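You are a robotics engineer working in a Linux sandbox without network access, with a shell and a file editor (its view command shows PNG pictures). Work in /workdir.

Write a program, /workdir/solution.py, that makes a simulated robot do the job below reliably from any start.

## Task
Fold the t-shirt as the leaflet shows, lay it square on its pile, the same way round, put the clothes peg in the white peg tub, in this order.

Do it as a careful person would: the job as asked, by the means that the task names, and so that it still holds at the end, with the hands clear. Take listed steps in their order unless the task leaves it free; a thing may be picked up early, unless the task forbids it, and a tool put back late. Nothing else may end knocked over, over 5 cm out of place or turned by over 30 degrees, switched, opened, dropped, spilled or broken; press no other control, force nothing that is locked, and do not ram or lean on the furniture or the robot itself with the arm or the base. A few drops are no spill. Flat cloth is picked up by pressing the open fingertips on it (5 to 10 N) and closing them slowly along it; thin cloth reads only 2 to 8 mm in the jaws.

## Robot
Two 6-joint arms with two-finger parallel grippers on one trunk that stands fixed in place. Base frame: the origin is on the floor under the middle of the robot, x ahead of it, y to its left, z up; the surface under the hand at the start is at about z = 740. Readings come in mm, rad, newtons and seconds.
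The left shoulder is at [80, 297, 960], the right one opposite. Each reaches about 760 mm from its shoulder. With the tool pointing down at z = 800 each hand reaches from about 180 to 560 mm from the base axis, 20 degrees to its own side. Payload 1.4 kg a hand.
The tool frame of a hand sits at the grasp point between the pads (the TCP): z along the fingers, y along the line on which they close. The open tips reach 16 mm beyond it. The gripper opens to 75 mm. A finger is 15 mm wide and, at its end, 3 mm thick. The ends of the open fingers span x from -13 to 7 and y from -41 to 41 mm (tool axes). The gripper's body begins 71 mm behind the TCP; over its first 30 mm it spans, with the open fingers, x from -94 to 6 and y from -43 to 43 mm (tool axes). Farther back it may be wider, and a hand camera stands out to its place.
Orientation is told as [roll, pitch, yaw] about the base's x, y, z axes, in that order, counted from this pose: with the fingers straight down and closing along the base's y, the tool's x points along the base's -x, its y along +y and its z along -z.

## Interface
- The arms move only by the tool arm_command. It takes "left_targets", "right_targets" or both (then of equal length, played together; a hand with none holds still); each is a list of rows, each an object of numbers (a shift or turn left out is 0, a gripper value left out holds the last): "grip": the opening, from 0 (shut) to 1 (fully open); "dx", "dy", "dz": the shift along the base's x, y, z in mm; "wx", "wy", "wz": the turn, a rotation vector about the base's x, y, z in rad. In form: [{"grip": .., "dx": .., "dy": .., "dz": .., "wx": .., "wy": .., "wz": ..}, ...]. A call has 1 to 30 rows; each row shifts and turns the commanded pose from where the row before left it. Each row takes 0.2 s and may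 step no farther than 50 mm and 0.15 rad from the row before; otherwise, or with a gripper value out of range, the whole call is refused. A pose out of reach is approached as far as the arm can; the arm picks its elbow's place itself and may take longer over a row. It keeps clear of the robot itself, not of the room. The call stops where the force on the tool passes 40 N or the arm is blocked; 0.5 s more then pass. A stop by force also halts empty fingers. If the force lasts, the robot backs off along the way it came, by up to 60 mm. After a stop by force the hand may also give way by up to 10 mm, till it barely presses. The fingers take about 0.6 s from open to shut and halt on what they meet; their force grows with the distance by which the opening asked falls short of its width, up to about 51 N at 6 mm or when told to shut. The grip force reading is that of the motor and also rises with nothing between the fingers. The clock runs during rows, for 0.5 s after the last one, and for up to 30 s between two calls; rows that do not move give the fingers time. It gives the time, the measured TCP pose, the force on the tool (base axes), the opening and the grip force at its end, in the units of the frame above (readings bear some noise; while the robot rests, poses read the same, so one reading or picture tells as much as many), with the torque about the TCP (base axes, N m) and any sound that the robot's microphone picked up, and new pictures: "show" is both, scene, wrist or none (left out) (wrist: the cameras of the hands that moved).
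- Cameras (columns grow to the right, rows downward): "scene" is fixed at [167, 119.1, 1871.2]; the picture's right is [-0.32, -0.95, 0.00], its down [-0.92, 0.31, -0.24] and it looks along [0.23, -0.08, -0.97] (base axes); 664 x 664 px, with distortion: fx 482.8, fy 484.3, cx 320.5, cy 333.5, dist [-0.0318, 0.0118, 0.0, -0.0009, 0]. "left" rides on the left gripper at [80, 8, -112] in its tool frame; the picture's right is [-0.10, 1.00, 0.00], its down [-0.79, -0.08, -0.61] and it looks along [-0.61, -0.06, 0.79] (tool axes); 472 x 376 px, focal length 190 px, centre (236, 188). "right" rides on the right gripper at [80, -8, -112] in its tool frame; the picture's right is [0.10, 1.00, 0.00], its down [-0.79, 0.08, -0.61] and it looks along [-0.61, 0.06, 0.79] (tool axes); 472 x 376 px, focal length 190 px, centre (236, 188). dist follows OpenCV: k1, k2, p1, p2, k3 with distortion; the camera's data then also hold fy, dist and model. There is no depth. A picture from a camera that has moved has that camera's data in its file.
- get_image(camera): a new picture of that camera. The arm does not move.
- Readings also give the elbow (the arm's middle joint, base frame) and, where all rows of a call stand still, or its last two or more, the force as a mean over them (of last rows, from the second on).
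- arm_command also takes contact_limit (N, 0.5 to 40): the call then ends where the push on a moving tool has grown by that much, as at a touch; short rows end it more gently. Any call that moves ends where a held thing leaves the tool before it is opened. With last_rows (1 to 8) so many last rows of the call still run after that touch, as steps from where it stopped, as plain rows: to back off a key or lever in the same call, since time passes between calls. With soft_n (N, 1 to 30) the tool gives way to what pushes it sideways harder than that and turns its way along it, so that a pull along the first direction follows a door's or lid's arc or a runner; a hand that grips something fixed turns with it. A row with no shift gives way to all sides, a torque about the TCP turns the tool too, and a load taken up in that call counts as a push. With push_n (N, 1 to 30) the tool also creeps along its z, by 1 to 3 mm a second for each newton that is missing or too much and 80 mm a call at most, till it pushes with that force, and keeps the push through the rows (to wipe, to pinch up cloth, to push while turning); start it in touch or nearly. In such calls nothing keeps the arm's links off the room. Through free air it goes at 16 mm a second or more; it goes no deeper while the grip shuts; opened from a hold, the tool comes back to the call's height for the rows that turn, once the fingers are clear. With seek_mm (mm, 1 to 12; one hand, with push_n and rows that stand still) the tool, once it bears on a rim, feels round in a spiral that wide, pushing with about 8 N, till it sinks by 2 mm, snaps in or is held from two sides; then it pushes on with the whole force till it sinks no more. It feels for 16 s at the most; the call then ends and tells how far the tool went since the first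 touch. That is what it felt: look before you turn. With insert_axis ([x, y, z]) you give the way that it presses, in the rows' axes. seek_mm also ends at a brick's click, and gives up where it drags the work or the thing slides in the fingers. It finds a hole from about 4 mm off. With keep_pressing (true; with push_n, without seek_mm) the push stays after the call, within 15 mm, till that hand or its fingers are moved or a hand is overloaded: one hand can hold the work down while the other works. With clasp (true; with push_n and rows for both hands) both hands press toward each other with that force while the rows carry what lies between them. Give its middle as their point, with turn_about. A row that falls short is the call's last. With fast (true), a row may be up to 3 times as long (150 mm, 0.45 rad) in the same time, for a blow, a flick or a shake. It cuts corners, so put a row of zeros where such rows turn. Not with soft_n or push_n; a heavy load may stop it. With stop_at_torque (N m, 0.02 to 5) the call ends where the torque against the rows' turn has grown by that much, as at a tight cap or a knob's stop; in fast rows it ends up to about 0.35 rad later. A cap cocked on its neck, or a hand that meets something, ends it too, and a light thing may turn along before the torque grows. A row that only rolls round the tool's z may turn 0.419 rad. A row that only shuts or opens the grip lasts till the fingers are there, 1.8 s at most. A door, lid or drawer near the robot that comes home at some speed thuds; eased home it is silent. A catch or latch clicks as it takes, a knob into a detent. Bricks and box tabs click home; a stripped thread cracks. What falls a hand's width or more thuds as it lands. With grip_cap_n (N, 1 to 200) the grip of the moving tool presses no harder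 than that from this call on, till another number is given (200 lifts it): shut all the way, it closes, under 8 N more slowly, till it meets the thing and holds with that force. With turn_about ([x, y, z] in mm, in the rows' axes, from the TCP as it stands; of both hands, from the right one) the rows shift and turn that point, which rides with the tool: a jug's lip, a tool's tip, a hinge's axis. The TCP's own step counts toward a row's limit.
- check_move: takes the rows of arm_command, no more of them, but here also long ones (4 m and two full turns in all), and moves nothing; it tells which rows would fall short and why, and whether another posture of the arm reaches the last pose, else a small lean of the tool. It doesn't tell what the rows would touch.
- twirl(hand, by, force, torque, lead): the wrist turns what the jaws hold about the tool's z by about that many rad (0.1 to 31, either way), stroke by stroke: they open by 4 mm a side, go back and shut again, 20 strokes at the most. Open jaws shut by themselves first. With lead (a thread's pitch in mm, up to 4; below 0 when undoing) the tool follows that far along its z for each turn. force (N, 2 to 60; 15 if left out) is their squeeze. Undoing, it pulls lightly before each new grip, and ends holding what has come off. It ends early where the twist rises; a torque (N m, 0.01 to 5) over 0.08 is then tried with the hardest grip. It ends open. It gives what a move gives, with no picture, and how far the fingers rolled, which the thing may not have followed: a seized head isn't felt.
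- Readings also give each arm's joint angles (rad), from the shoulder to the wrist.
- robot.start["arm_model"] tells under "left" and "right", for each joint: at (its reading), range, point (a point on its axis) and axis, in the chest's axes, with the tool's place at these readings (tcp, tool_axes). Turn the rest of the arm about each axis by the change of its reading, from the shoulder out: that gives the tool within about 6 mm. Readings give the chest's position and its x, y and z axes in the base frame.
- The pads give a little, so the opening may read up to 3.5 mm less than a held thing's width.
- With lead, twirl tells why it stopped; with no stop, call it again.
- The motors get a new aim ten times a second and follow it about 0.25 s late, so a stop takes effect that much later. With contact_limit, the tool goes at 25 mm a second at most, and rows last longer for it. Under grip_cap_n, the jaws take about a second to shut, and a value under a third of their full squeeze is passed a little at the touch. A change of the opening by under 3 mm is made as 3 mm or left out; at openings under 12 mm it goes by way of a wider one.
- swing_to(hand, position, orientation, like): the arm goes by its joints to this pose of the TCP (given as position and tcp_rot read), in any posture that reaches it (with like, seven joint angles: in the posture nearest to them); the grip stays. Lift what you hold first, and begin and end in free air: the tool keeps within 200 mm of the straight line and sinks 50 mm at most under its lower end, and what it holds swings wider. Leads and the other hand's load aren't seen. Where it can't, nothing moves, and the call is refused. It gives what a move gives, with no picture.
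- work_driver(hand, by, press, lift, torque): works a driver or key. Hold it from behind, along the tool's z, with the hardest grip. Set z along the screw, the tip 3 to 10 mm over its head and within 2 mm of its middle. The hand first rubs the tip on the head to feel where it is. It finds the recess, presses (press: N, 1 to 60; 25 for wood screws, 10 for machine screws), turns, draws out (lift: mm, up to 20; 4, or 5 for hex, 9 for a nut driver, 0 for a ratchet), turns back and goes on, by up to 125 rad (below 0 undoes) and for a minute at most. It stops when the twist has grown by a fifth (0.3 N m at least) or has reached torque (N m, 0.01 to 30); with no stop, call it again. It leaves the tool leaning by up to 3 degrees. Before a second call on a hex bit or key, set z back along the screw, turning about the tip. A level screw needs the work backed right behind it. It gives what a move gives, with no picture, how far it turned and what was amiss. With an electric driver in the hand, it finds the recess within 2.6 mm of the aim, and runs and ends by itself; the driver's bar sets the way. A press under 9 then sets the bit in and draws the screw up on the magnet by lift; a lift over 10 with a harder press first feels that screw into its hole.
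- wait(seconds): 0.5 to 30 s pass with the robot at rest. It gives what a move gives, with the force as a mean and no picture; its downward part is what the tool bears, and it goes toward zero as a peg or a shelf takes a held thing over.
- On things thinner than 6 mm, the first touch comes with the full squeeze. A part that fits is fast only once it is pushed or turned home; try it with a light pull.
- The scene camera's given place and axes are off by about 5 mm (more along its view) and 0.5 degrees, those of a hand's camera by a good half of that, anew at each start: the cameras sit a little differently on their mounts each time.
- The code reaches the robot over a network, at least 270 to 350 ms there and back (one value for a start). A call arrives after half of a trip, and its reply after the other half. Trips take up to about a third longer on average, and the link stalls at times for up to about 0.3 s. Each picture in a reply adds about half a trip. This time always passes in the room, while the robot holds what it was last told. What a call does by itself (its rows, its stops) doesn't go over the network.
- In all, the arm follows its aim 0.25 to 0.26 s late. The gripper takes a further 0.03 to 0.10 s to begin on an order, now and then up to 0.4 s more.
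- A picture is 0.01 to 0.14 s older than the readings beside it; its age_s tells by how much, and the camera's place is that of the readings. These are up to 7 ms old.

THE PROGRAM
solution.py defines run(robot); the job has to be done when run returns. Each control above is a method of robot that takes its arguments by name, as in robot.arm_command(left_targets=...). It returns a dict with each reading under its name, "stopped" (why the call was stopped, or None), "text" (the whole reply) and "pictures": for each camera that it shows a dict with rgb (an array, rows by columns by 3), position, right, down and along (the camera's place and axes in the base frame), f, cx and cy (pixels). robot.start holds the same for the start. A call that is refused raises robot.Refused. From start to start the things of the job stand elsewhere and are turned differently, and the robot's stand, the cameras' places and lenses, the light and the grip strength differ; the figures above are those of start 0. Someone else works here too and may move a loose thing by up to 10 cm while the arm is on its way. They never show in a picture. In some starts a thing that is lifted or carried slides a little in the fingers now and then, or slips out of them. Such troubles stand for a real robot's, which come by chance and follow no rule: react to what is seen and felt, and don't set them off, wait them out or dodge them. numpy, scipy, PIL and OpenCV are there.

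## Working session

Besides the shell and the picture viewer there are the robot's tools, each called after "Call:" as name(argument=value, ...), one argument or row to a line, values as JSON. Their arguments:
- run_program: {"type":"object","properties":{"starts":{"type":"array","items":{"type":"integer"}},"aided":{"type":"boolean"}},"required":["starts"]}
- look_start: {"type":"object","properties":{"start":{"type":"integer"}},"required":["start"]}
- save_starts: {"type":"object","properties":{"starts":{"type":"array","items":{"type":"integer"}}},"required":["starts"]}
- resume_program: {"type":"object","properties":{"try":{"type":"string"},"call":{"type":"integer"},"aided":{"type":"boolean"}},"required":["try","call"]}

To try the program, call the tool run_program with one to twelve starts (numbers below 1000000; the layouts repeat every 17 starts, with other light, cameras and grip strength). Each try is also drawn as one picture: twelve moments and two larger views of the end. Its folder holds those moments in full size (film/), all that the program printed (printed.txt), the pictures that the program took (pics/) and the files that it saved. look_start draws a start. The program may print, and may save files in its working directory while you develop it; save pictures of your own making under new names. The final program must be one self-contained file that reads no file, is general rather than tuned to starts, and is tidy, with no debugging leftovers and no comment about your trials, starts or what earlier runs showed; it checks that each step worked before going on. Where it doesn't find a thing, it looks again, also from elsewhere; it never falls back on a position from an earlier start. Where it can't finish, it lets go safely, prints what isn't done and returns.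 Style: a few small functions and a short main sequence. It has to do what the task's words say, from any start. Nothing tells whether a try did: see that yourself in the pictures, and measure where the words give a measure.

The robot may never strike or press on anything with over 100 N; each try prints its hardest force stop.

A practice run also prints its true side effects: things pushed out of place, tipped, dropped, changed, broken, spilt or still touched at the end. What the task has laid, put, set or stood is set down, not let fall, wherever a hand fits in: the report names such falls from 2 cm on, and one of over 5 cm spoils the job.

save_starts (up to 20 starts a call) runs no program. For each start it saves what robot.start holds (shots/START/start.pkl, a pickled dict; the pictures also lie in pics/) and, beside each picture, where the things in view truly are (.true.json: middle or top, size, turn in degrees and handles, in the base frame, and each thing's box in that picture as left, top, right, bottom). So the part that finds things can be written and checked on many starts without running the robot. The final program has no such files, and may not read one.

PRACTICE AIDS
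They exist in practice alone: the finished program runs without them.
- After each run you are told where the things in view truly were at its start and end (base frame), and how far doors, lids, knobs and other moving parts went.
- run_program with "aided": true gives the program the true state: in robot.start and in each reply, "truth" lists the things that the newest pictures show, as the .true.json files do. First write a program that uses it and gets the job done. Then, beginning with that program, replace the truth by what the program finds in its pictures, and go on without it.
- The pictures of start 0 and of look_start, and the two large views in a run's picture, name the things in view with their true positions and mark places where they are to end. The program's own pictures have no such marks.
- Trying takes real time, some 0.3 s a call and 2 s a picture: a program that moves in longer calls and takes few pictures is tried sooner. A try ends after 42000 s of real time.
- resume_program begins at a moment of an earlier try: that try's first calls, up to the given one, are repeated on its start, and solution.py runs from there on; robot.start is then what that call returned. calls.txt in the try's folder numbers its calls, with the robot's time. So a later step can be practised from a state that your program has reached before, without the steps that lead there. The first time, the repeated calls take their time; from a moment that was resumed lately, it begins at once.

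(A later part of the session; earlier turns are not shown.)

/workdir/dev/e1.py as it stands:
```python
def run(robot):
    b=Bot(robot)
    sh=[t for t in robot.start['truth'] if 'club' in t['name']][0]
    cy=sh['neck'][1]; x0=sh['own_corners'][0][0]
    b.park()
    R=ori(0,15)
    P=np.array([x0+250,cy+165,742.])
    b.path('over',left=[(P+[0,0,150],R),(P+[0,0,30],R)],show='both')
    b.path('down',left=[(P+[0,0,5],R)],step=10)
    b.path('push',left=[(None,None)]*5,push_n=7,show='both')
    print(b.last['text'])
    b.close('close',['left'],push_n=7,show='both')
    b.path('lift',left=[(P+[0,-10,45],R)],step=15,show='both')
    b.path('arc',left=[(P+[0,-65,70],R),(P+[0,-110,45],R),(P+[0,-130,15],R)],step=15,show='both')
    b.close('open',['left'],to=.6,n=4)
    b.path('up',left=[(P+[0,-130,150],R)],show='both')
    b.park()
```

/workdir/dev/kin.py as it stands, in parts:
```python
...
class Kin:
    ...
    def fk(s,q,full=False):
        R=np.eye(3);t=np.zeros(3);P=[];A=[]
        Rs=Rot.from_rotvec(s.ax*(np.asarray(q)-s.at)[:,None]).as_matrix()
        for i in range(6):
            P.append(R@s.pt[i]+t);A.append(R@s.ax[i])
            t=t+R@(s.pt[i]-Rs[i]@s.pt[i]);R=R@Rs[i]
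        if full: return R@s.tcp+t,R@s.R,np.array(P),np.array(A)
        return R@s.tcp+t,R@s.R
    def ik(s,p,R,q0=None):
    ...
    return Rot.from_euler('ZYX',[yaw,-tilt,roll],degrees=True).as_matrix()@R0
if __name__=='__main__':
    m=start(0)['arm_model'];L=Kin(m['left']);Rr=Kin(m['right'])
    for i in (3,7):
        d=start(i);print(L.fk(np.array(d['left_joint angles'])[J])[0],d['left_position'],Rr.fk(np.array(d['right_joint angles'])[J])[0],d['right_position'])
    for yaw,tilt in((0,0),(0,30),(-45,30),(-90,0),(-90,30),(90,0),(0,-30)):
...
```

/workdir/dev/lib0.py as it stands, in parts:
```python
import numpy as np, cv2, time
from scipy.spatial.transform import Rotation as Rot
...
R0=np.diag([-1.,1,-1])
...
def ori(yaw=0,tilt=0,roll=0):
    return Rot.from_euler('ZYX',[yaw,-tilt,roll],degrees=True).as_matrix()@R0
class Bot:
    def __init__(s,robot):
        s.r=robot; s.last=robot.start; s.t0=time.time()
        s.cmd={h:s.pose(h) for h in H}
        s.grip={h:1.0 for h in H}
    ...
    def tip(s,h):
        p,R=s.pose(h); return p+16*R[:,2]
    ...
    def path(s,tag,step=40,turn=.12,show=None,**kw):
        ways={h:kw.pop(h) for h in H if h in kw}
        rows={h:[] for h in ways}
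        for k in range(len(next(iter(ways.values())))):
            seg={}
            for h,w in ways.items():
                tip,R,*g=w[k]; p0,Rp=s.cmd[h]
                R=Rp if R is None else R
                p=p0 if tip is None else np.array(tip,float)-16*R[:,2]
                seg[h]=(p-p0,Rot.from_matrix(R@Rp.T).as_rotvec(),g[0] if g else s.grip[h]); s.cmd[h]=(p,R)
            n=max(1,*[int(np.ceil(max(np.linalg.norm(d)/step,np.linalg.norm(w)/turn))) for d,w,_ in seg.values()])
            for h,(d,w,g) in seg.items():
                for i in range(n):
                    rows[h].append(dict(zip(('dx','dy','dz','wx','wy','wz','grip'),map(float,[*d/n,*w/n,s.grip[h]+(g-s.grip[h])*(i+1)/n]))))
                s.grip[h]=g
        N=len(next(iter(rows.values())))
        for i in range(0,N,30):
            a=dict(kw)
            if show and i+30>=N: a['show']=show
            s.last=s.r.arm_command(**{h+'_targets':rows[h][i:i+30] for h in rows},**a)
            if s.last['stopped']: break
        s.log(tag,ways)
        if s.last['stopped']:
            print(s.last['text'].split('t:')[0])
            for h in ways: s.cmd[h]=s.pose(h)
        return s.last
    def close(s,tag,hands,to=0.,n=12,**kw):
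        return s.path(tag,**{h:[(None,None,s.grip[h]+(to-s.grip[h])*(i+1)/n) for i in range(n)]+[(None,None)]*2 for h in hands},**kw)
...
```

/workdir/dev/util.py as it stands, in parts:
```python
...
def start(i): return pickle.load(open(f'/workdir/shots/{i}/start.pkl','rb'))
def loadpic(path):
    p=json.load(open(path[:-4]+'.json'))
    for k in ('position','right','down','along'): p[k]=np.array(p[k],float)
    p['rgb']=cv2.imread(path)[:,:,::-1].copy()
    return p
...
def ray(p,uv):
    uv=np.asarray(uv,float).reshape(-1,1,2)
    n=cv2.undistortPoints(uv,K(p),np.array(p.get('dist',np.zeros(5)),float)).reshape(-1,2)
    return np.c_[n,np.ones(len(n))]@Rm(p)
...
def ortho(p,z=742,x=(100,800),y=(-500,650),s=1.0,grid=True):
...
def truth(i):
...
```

```bash
cd /workdir/dev; cat > sheet.py <<'E'
import sys,glob,cv2,numpy as np
from util import *
# usage: sheet.py rundir cam [first last] ; cam: left/right/wrist/scene/ortho
d=glob.glob(f'/workdir/runs/{sys.argv[1]}*')[0]; cam=sys.argv[2]
sel=[int(x) for x in sys.argv[3].split(',')] if len(sys.argv)>3 and sys.argv[3]!='all' else None
cols=int(sys.argv[4]) if len(sys.argv)>4 else 4
s=float(sys.argv[5]) if len(sys.argv)>5 else None
fs=sorted(f for c in {'wrist':['left','right'],'ortho':['scene']}.get(cam,[cam]) for f in glob.glob(f'{d}/pics/*_{c}.png'))
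ims=[]
for f in fs:
    n=f.split('/')[-1]
    if sel and not (int(n[:3]) in sel or (len(sel)==2 and sel[1]<0 and sel[0]<=int(n[:3])<=-sel[1])): continue
    im=ortho(loadpic(f),745,x=(130,740),y=(-400,580),s=s or .5,grid=True) if cam=='ortho' else cv2.resize(cv2.imread(f),None,fx=s or 1,fy=s or 1,interpolation=cv2.INTER_AREA if (s or 1)<1 else cv2.INTER_CUBIC)
    im=np.clip((im/255.)**.8*270,0,255).astype('u1')
    cv2.putText(im,n[:5],(30,30),0,.7,(0,0,255),2); ims.append(im)
while len(ims)%cols: ims.append(ims[0]*0)
cv2.imwrite('/workdir/v/a.png',np.vstack([np.hstack(ims[i:i+cols]) for i in range(0,len(ims),cols)]))
E
python3 sheet.py 003 left 3,-12 3; cp ../v/a.png ../v/b.png; python3 sheet.py 003 ortho 12 1 1.2
```

```text
(no output)
```

View /workdir/v/b.png

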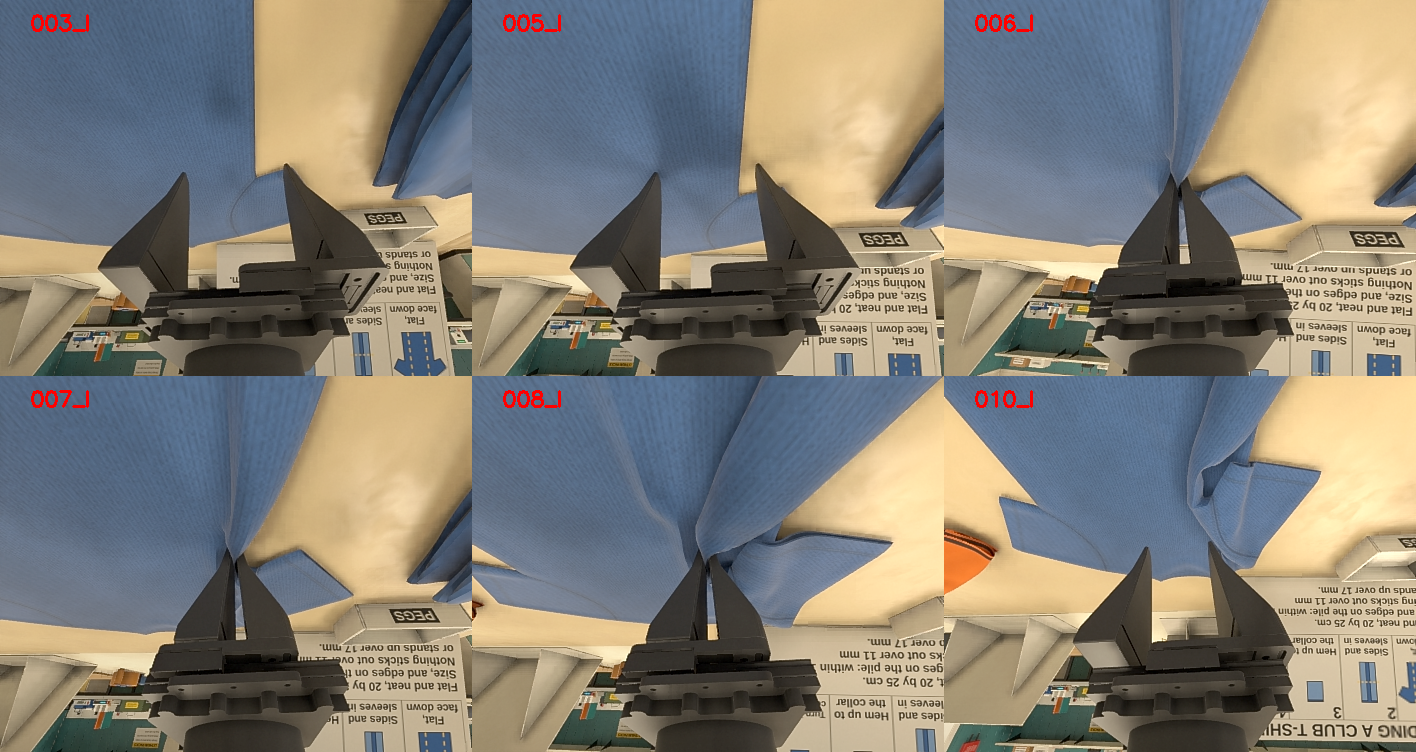

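View /workdir/v/a.png

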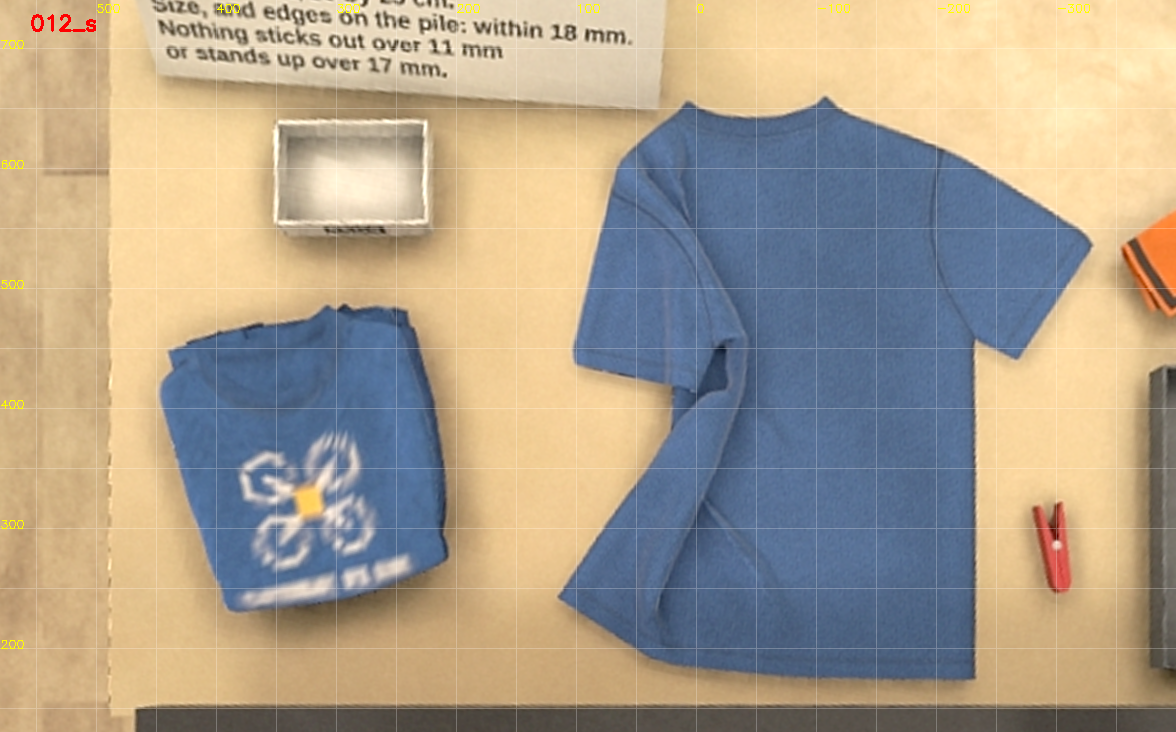

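```bash
cd /workdir/dev; python3 -c "
from util import *
p=loadpic('../runs/003_start1/pics/002_scene.png')
im=ortho(p,742,x=(130,720),y=(-400,260),s=2)
cv2.imwrite('../v/a.png',im)
im=ortho(p,742,x=(160,720),y=(-400,215),s=2,grid=False).astype(int)
m=((im[...,0]-im[...,2])>0).astype('u1')
c=max(cv2.findContours(m,cv2.RETR_EXTERNAL,cv2.CHAIN_APPROX_NONE)[0],key=len)
a=cv2.approxPolyDP(c,2.5,True)[:,0]
print(np.c_[720-a[:,1]/2,215-a[:,0]/2])
"
```

```text
[[ 549.   200.5]
 [ 544.5  203.5]
 [ 538.5  202.5]
 [ 448.5  146. ]
 [ 446.   142.5]
 [ 459.   111. ]
 [ 458.5  108.5]
 [ 455.   106.5]
 [ 171.   106. ]
 [ 168.   104. ]
 [ 166.5   75.5]
 [ 167.  -252.5]
 [ 169.  -256.5]
 [ 455.  -257.5]
 [ 460.  -261.5]
 [ 446.5 -292. ]
 [ 449.  -298. ]
 [ 541.5 -355.5]
 [ 546.  -355. ]
 [ 556.5 -344.5]
 [ 611.5 -250.5]
 [ 624.  -222. ]
 [ 649.  -154. ]
 [ 654.5 -143. ]
 [ 663.5 -133. ]
 [ 656.  -120. ]
 [ 651.5 -107. ]
 [ 647.5  -81.5]
 [ 650.5  -45. ]
 [ 663.5  -17.5]
 [ 655.5   -9. ]
 [ 649.     2.5]
 [ 622.5   73.5]
 [ 612.    96.5]
 [ 557.5  189.5]]
```

View /workdir/v/a.png

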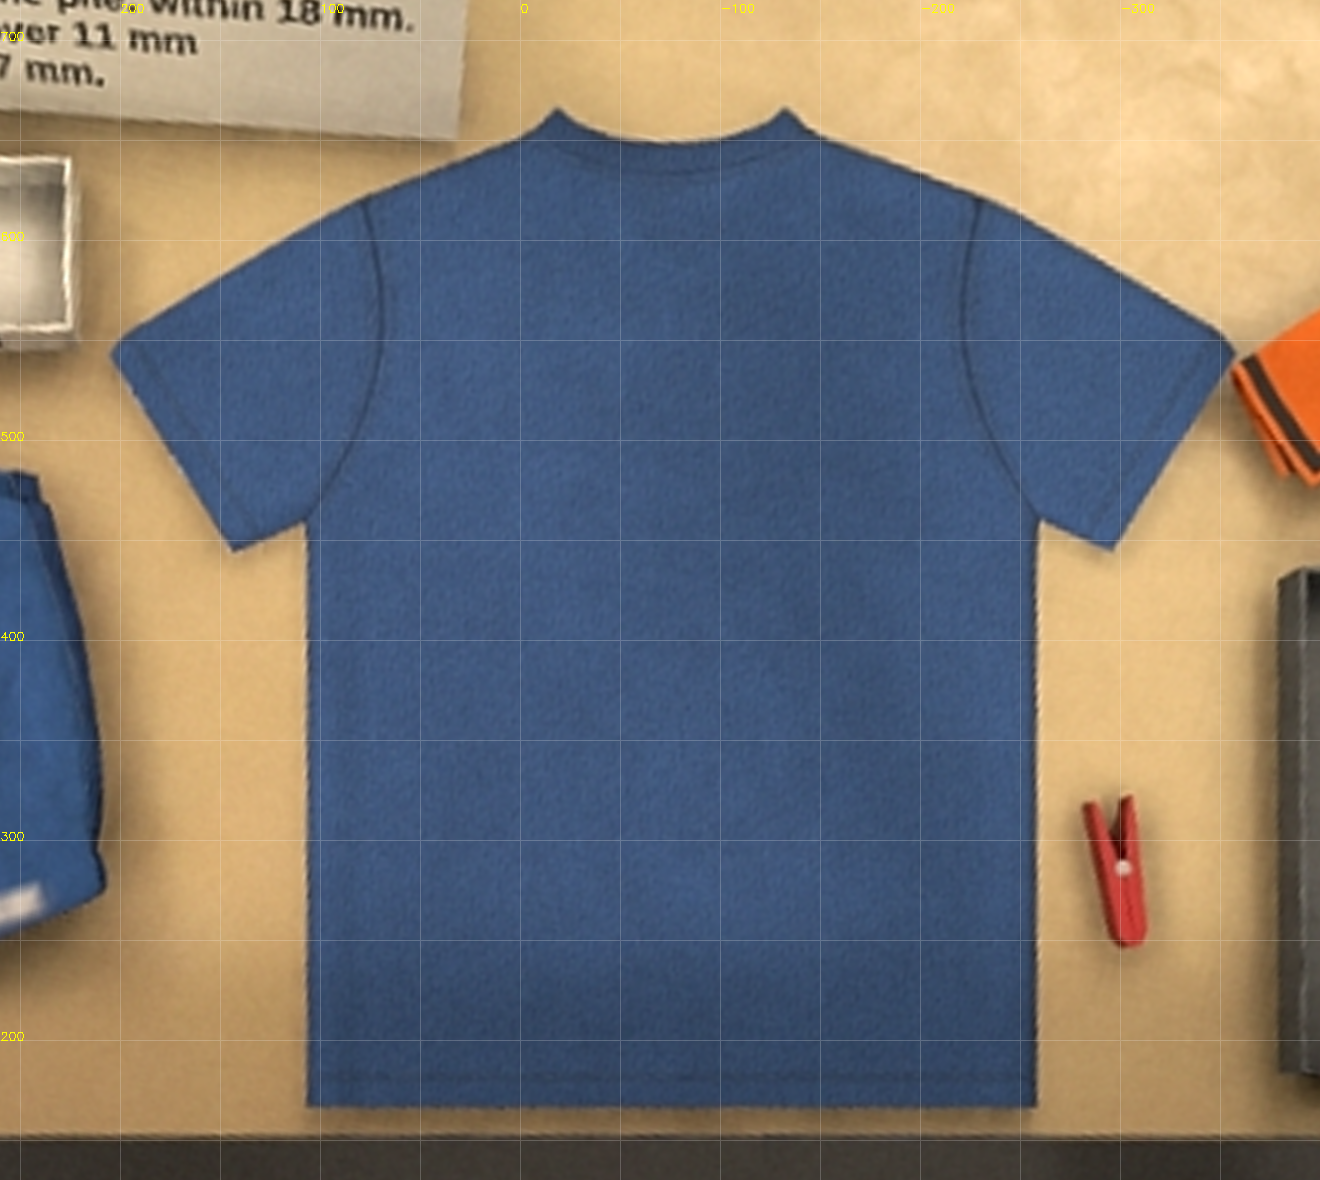

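```bash
cd /workdir/dev; cat > fit0.py <<'E'
from kin import *
from scipy.spatial import cKDTree
HALF=np.array([(0,0),(0,182),(293,183),(277,219),(376,281),(386,271),(444,174),(454,153),(482,79),(489,66),(499,57),(490,45),(484,29),(481,0)],float)
POLY=np.r_[HALF,HALF[-2::-1]*[1,-1]]
def dens(P,d=1.):
    pts=[];nrm=[]
    for a,b in zip(P[:-1],P[1:]):
        n=max(1,int(np.linalg.norm(b-a)/d));t=(np.arange(n)+.5)/n
        pts.append(a+t[:,None]*(b-a));e=(b-a)/np.linalg.norm(b-a);nrm.append(np.tile([-e[1],e[0]],(n,1)))
    return np.vstack(pts),np.vstack(nrm)
TP,TN=dens(POLY);TREE=cKDTree(TP)
def edges(p):
    im=cv2.GaussianBlur(p['rgb'].astype('f4'),(0,0),.7)
    r,g,b=im[...,0],im[...,1],im[...,2]
    blue=(b>1.25*r+8); tab=(r>1.2*b)&(g>1.05*b)&(r>90)&(g>.68*r)
    k=np.ones((5,5),'u1')
    # zero crossing half way between the two colours
    d=r-b; hi=cv2.dilate(d,k);lo=cv2.erode(d,k);m=d-(hi+lo)/2
    ok=(cv2.dilate(blue.astype('u1'),k)>0)&(cv2.dilate(tab.astype('u1'),k)>0)
    ok[:3]=ok[-3:]=False;ok[:,:3]=ok[:,-3:]=False
    out=[]
    y,x=np.nonzero((m[:,:-1]*m[:,1:]<0)&ok[:,:-1]);out.append(np.c_[x+m[y,x]/(m[y,x]-m[y,x+1]),y])
    y,x=np.nonzero((m[:-1]*m[1:]<0)&ok[:-1]);out.append(np.c_[x,y+m[y,x]/(m[y,x]-m[y+1,x])])
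    return np.vstack(out)
def fitcam(p,org,sp=15,sr=.1,z=742):
    uv=edges(p);D=ray(p,uv);o=np.array(p['position'])
    def g(x,D):
        d=Rot.from_rotvec(x[3:]).apply(D);oo=o+x[:3];t=(z-oo[2])/d[:,2]
        return (oo+d*t[:,None])[:,:2]-org,t
    G,t=g(np.zeros(6),D);keep=(t>0)&(TREE.query(G)[0]<75);D=D[keep]
    x=np.zeros(6)
    for it,sc in enumerate([25,20,15,10,7,5,3,2,2,1.5,1.5,1.5]):
        G,t=g(x,D);dist,i=TREE.query(G);w=1/(1+(dist/sc)**2)**2;sw=np.sqrt(w)*p['f']/t/max(1,sc)
        f=lambda x:np.r_[sw*((g(x,D)[0]-TP[i])*TN[i]).sum(1)*.5,x[:3]/sp,x[3:]/sr]
        r=least_squares(f,x,max_nfev=4);x=r.x
    G,t=g(x,D);dist=TREE.query(G)[0];inl=dist<3
    return x,inl.sum(),np.sqrt((dist[inl]**2).mean()),np.sqrt(np.diag(np.linalg.inv(r.jac.T@r.jac)))
if __name__=='__main__':
  for i in range(17):
    d=start(i);t=truth(i)['blue club t-shirt'];org=np.array([t['own_corners'][0][0],t['neck'][1]])
    for c in ('left','right','scene'):
        p=d['pictures'][c];x,n,e,sd=fitcam(p,org,*( (15,.1) if c!='scene' else (6,.01)))
        s=''
        if c!='scene':
            tcp=np.array(d[c+'_position']);s=p['position']+x[:3]+Rot.from_rotvec(x[3:]).apply(tcp-p['position'])-tcp
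        print(i,c[0],x[:3],np.degrees(x[3:]),n,round(e,1),'sd',sd[:3],'tcp err',s)
E
python3 fit0.py
```

```text
0 l [ 7.1 10.3 10.3] [-0.5  4.5 -1.3] 644 0.7 sd [2.6 1.1 1.7] tcp err [-2.1  7.5  4.3]
0 r [-6.4  0.1 -0.6] [-0.4 -0.8  2.9] 399 0.6 sd [6.9 4.5 6. ] tcp err [-5.3  3.3  0.4]
0 s [ 1.1 -0.1 -1. ] [-0.1  0.5 -0.1] 691 0.8 sd [4.8 4.9 2.3] tcp err 
1 l [-7.7 -4.1 -5.8] [-1.6 -2.   0.9] 810 0.8 sd [1.5 2.1 1.8] tcp err [-3.7 -5.8 -2.7]
1 r [13.5 -5.2  2.1] [-3.   2.5  2.3] 682 0.6 sd [2.1 4.  1.7] tcp err [ 8.2 -8.  -1.7]
1 s [ 5.4  1.1 -3. ] [ 0.2 -0.1  0. ] 883 0.7 sd [4.5 4.6 1.8] tcp err 
2 l [-2.2 -6.  -0.5] [-0.  -3.2  1.8] 641 0.7 sd [2.4 1.3 1.5] tcp err [ 4.  -3.3  4.2]
2 r [ 3.1  8.  -0.1] [1.4 1.9 0.8] 362 0.5 sd [ 7.5  8.7 11.5] tcp err [-0.7 11.8 -2.5]
2 s [ 2.6  1.6 -2.3] [0.4 0.2 0.3] 669 0.7 sd [4.8 5.1 2.4] tcp err 
3 l [-7.7 -1.1 -3.1] [ 0.5 -4.1 -0.3] 601 0.6 sd [1.9 1.8 1.7] tcp err [-0.  -0.7  2.7]
3 r [ -0.8  -2.4 -10. ] [-0.7 -2.4  2.1] 754 0.6 sd [1.5 1.5 1.8] tcp err [ 3.3 -0.7 -6.8]
3 s [ 0.5 -0.5 -1.7] [ 0.2  0.4 -0.3] 511 1.1 sd [5.  3.9 5.2] tcp err 
4 l [-3.3 -3.9  2.5] [-1.1 -0.3  3.8] 638 0.7 sd [2.5 1.1 1.7] tcp err [-2.1 -0.6  3. ]
4 r [-6.   5.3 -7.8] [ 0.5 -4.   0.5] 817 0.9 sd [1.1 3.3 1.4] tcp err [ 1.5  7.1 -1.9]
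4 s [ -0.1   9.  -10.2] [-0.1  0.3  0.4] 740 0.6 sd [2.4 1.  1.9] tcp err 
5 l [11.2  7.3 -0.8] [ 1.9  1.7 -2.2] 735 0.9 sd [2.2 1.2 1.7] tcp err [ 7.4  7.9 -3.5]
5 r [-11.9   5.3  -8.4] [ 2.7 -0.9  2.4] 398 0.4 sd [6.8 7.1 6.7] tcp err [-10.6  13.9  -6.6]
5 s [1.2 1.6 2.6] [ 0.1 -0.1 -0.2] 564 0.8 sd [5.  4.6 2.7] tcp err 
6 l [4.6 7.5 2.2] [ 0.2  0.4 -1.9] 776 0.9 sd [2.  1.8 1.6] tcp err [3.6 5.3 1.7]
6 r [-8.4  4.3 -5.8] [-0.  -2.5 -2.2] 867 0.6 sd [1.2 2.1 1.5] tcp err [-3.4  1.  -2.2]
6 s [-0.2 -2.2 -3.3] [-0.2  0.3 -0.1] 365 0.8 sd [5.2 4.8 3.7] tcp err 
7 l [ 7.8  0.1 -0.2] [2.3 0.9 2.2] 863 0.9 sd [1.4 1.2 1.6] tcp err [ 6.2  7.7 -1.7]
7 r [-4.1  0.4 -0.5] [ 2.  -2.2 -1.5] 702 1.0 sd [2.6 2.  1.3] tcp err [0.3 2.1 2.9]
7 s [ 8.1  1.9 -0.8] [0.1 0.1 0. ] 742 0.8 sd [3.5 1.6 3.9] tcp err 
8 l [-9.4 -9.3 -4.8] [-0.5 -2.7  2.8] 659 0.7 sd [2.4 1.2 1.2] tcp err [-4.1 -6.2 -0.8]
8 r [-3.6  3.4  9.8] [ 0.2  1.4 -2.5] 593 0.6 sd [2.7 1.6 1.1] tcp err [-6.   0.3  7.8]
8 s [ 0.6 -1.4  6.2] [-0.5 -0.  -0.4] 545 0.5 sd [4.5 4.6 2.3] tcp err 
9 l [ 6.3 13.5  5. ] [ 0.4  2.6 -3.2] 712 0.9 sd [1.9 1.4 1.5] tcp err [ 0.5 10.   1.3]
9 r [-5.9  1.9 -7.7] [ 0.4 -4.2  0.9] 668 0.8 sd [1.6 2.9 1.4] tcp err [ 1.8  4.1 -1.6]
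9 s [  2.4  -1.5 -11.7] [ 0.1 -0.1  0.3] 532 0.7 sd [4.9 4.3 2.4] tcp err 
10 l [ 1.3  7.3 -5.1] [-2.3 -1.6 -2.8] 769 1.0 sd [2.2 1.7 1.7] tcp err [ 3.8 -1.1 -2.3]
10 r [-6.2  0.7 -0.7] [ 1.2 -0.  -0.8] 530 0.6 sd [3.6 1.6 1. ] tcp err [-6.   1.9 -0.5]
10 s [-0.9  1.9  0.4] [-0.   0.2  0.1] 527 0.7 sd [4.8 4.3 3.4] tcp err 
11 l [2.  2.1 4.8] [-0.6  1.7  1.6] 940 0.9 sd [1.5 1.3 1.5] tcp err [-1.1  3.1  2.5]
11 r [-2.3  3.7 -0.3] [-0.5  0.4 -3.1] 631 0.7 sd [2.4 1.4 1.1] tcp err [-2.6 -1.5 -1. ]
11 s [ 2.7 -0.2 -2. ] [-0.2 -0.2  0.3] 657 0.8 sd [4.9 4.7 2.1] tcp err 
12 l [-8.1 -0.1 -3. ] [-0.3 -2.5 -3.2] 858 0.7 sd [1.6 1.7 1.9] tcp err [-3.9 -5.3  0.7]
12 r [ 3.5 -0.1  1.3] [-0.3  0.2  0.3] 609 1.1 sd [3.3 2.6 1.6] tcp err [ 3.  -0.2  0.9]
12 s [-1.2 -1.3 -6.2] [-0.1  0.3 -0.1] 544 0.8 sd [5.2 4.4 2.9] tcp err 
13 l [-5.9 -6.4  5. ] [-2.  -0.4  7.4] 610 0.7 sd [2.8 1.1 1.6] tcp err [-4.4  0.2  5.7]
13 r [-6.7  1.1 -1.8] [-0.2 -2.1 -0.6] 841 0.7 sd [1.1 2.8 1.3] tcp err [-2.6 -0.1  1.3]
13 s [-2.4 -0.6  1.4] [-0.1  0.5 -0. ] 469 0.6 sd [5.2 4.6 3.2] tcp err 
14 l [2.6 1.  3.8] [1.3 1.8 0.8] 782 0.8 sd [1.4 1.  1.5] tcp err [-0.7  4.7  1.1]
14 r [ 9.2 -7.9  2.5] [-4.1  1.3 -1.4] 642 0.8 sd [1.8 1.8 1.8] tcp err [  6.7 -17.9   0.4]
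14 s [ 0.3  0.5 -1.2] [ 0.4 -0.1  0.3] 486 0.5 sd [5.5 4.7 2.9] tcp err 
15 l [-2.4  2.  -3.6] [-2.2 -0.8  0.2] 868 0.6 sd [1.7 2.1 1.8] tcp err [-0.8 -1.9 -2. ]
15 r [-0.5 -1.8 -4.3] [-4.4 -4.1  2.9] 577 0.9 sd [2.4 3.  1.7] tcp err [ 6.9 -5.7  1.3]
15 s [-0.9 -0.2  2.9] [-0.2 -0.   0.3] 559 0.6 sd [4.8 4.9 2.4] tcp err 
16 l [0.6 0.  1.7] [-1.6 -0.7  1.4] 525 0.7 sd [3.1 1.1 2. ] tcp err [ 2.2 -1.   3. ]
16 r [ 1.4 -4.2 -0.1] [-0.1 -0.5  3. ] 718 0.7 sd [1.6 2.8 1.7] tcp err [ 1.7 -0.3  0.6]
16 s [ 2.6 -5.5 -5.1] [ 0.  -0.2  0.2] 595 0.5 sd [5.1 3.8 2.6] tcp err 
```

```bash
cd /workdir; python3 - <<'E'
s=open('dev/lib0.py').read()
s=s.replace("s.r=robot; s.last","s.hist=[]; s.r=robot; s.last")
s=s.replace("""            print(f"{tag:10s} t={s.last['t']:.1f} {h[0]} tip\"""","""            print(f"{tag:6s} #{len(s.hist)} t={s.last['t']:.1f} T={time.time()%100000:.0f} {h[0]} tip\"""")
s=s.replace("""            if s.last['stopped']: break
""","""            s.hist.append(dict(tag=tag,rows={h:rows[h][i:i+30] for h in rows},cmd=dict(s.cmd) if i+30>=N else None,rep={k:v for k,v in s.last.items() if k!='pictures'}))
            pickle.dump(s.hist,open('hist.pkl','wb'))
            if s.last['stopped']: break
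""")
s=s.replace("import numpy as np, cv2, time","import numpy as np, cv2, time, pickle")
open('dev/lib0.py','w').write(s)
E
cat > dev/e2.py <<'E'
BASE={'left':np.array([60,300.]),'right':np.array([60,-300.])}
def reach_pose(h,p,yaw=None,least=10):
    d=p[:2]-BASE[h]; r=np.linalg.norm(d); az=np.degrees(np.arctan2(d[1],d[0]))
    tilt=np.clip(np.interp(r,[470,520,570,615,655,690],[0,12,24,33,42,50]),least,50)
    yaw=az if yaw is None else yaw
    return ori(yaw,tilt)
def lerp(Ra,Rb,t): return Rot.from_rotvec(Rot.from_matrix(Rb@Ra.T).as_rotvec()*t).as_matrix()@Ra
def side(b,s,x0,cy,w0,faryaw,fuv,depth=25,peak=.8):
    far,near=('left','right') if s>0 else ('right','left')
    P={far:np.array([x0+fuv[0],cy+s*fuv[1],742.]),near:np.array([x0+40,cy+s*170,742.])}
    Q={h:np.array([p[0],2*(cy+s*103)-p[1],750.]) for h,p in P.items()}
    Ra={far:reach_pose(far,P[far],s*faryaw,15),near:reach_pose(near,P[near],s*92,12)}
    Rb={far:reach_pose(far,Q[far]),near:ori(s*92,30)}
    g=w0/75
    Z=np.array([0,0,1.])
    b.path('over',step=50,turn=.15,**{h:[(P[h]+Z*160+[30*(h==near),0,0],Ra[h],g),(P[h]+Z*70,Ra[h]),(P[h]+Z*20,Ra[h])] for h in H},show='both')
    e={h:(P[h]-b.tip(h))*[1,1,0] for h in H}
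    b.path('press',step=12,**{h:[(P[h]+e[h]-Z*depth,Ra[h]),(None,None)] for h in H},show='wrist')
    b.close('close',H,n=6,show='both')
    def at(h,t):
        L=abs(P[h][1]-Q[h][1])/2
        return (P[h]+(Q[h]-P[h])*t+Z*(10+L*peak*min(1,2.3*t,2.3*(1-t))),lerp(Ra[h],Rb[h],t))
    b.path('lift',step=30,**{h:[(P[h]+Z*15,Ra[h])]+[at(h,t) for t in np.linspace(.1,.5,5)] for h in H},show='both')
    b.path('lay',step=30,**{h:[at(h,t) for t in np.linspace(.6,1,5)] for h in H},show='both')
    e={h:(Q[h]-b.tip(h))*[1,1,0] for h in H}
    b.path('open',step=15,**{h:[(Q[h]+e[h]-Z*5,Rb[h]),(None,None),(None,None,.3),(None,None,.5),(None,None),(Q[h]+e[h]+[0,-s*15,25],None),(Q[h]+e[h]+[0,-s*15,90],None)] for h in H},show='both')
    b.path('look',step=50,turn=.15,left=[([330,200,980],ori(-20),1)],right=[([330,-200,980],ori(20),1)],show='wrist')
    b.path('park',step=50,turn=.15,left=[([250,450,1000],ori(20))],right=[([250,-450,1000],ori(-20))],show='scene')
def run(robot):
    b=Bot(robot)
    sh=[t for t in robot.start['truth'] if 'club' in t['name']][0]
    cy=sh['neck'][1]; x0=sh['own_corners'][0][0]
    cx=int(robot.start['pictures']['scene']['position'][0])
    w0,fy,fuv={201:(36,30,(358,250)),175:(50,30,(354,244)),167:(26,30,(360,254)),105:(36,-30,(358,250))}[cx]
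    kw=dict(step=50,turn=.15,show='wrist')
    b.path('cal',left=[([400,cy+150,950],ori(-10,10),1)],right=[([400,cy-150,950],ori(10,10),1)],**kw)
    b.path('cal',left=[([330,cy+180,900],ori(-60,15))],right=[([330,cy-180,900],ori(60,15))],**kw)
    b.path('cal',left=[([540,cy+130,880],ori(-10,30))],right=[([540,cy-130,880],ori(10,30))],**kw)
    b.path('cal',left=[([450,cy+220,950],ori(20,10))],right=[([450,cy-220,950],ori(-20,10))],**kw)
    side(b,1,x0,cy,w0,fy,fuv)
    side(b,-1,x0,cy,w0,fy,fuv)
E
cat dev/lib0.py dev/e2.py > solution.py
cat > dev/dry.py <<'E'
"kinematic dry run: checks reach of every row"
import sys,importlib.util
sys.path.insert(0,'/workdir/dev')
from kin import *
class Fake:
    class Refused(Exception):pass
    def __init__(s,i):
        s.start=start(i); s.start['truth']=list(truth(i).values()); s.k={h:Kin(s.start['arm_model'][h]) for h in('left','right')}
        s.q={h:s.k[h].at.copy() for h in s.k}; s.c={h:s.k[h].fk(s.q[h]) for h in s.k}; s.t=0; s.g={h:1 for h in s.k}
    def arm_command(s,**a):
        n=0
        for h in s.k:
            worst=0
            for r in a.get(h+'_targets',[]):
                d=np.array([r.get(k,0) for k in('dx','dy','dz')]);w=np.array([r.get(k,0) for k in('wx','wy','wz')])
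                m=3 if a.get('fast') else 1
                assert np.linalg.norm(d)<=50.01*m and np.linalg.norm(w)<=.1501*m,(d,w)
                s.g[h]=r.get('grip',s.g[h]); assert 0<=s.g[h]<=1
                s.c[h]=(s.c[h][0]+d,Rot.from_rotvec(w).as_matrix()@s.c[h][1])
                s.q[h],e=s.k[h].ik(*s.c[h],s.q[h]);worst=max(worst,e)
            n=max(n,len(a.get(h+'_targets',[])))
            if worst>2: print('   !!!',h,'short by',round(worst),s.q[h])
        assert 1<=n<=30
        s.t+=.2*n+.9
        o=dict(t=s.t,stopped=None,text='',pictures=s.start['pictures'],truth=s.start['truth'])
        for h in s.k:
            p,R=s.k[h].fk(s.q[h])
            o.update({h+'_position':p.tolist(),h+'_tcp_rot':Rot.from_matrix(R@R0).as_euler('xyz').tolist(),h+'_contact_force':[0,0,0],h+'_gripper_width':max(3,75*s.g[h]),h+'_gripper_force':0,h+'_joint angles':np.insert(s.q[h],2,0).tolist()})
        return o
if __name__=='__main__':
    import os;os.chdir('/tmp')
    sp=importlib.util.spec_from_file_location('s','/workdir/solution.py');m=importlib.util.module_from_spec(sp);sp.loader.exec_module(m)
    for i in sys.argv[1:]: print('== start',i);f=Fake(int(i));m.run(f);print('== time',f.t)
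E
python3 dev/dry.py 1 2 0 4 | grep -A1 -E '!!!|==' | cut -c1-150
```

```text
== start 1
cal    #1 t=1.5 T=49064 l tip [399.9  79.9 950. ] err [-0.1 -0.1 -0. ] [ 0.  0. -0.] F [0, 0, 0] w 75.0 0 
--
   !!! left short by 13 [ 1.3  1.2  0.8  0.8  1.5 -0.3]
over   #13 t=35.5 T=49065 l tip [ 213.9 -240.1  762. ] err [-0.1 -0.1 -0. ] [ 0.1 -0.  -0. ] F [0, 0, 0] w 36.0 0 
--
== time 54.6
== start 2
cal    #1 t=2.3 T=49066 l tip [400.1 129.9 950.1] err [ 0.1 -0.1  0.1] [-0.  -0.   0.1] F [0, 0, 0] w 75.0 0 
--
   !!! left short by 12 [ 1.3  1.1  0.9  0.9  1.5 -0.3]
over   #13 t=35.9 T=49067 l tip [ 214.1 -190.1  762.1] err [ 0.1 -0.1  0.1] [-0.   0.   0.1] F [0, 0, 0] w 50.0 0 
--
== time 54.600000000000016
== start 0
cal    #1 t=2.3 T=49067 l tip [400.  179.9 950. ] err [ 0.  -0.1 -0. ] [-0.1  0.   0. ] F [0, 0, 0] w 75.0 0 
--
   !!! right short by 15 [ 1.3  1.2  0.8  0.9  1.5 -0.3]
over   #5 t=12.9 T=49068 l tip [534.  283.9 762. ] err [-0.  -0.1 -0. ] [-0.1 -0.   0. ] F [0, 0, 0] w 26.0 0 
--
== time 55.4
== start 4
cal    #1 t=1.7 T=49069 l tip [400.  130.  949.9] err [-0.  -0.  -0.1] [ 0.   0.1 -0. ] F [0, 0, 0] w 75.0 0 
--
   !!! left short by 12 [ 1.3  1.1  0.9  0.9  1.5 -0.3]
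over   #13 t=35.7 T=49070 l tip [ 214.  -190.   761.9] err [ 0.   0.  -0.1] [ 0.1  0.  -0. ] F [0, 0, 0] w 36.0 0 
--
== time 54.800000000000004
```

```bash
cd /workdir; sed -i 's/Z\*160+\[30/Z*120+[30/' dev/e2.py; cat dev/lib0.py dev/e2.py > solution.py
```

```text
(no output)
```

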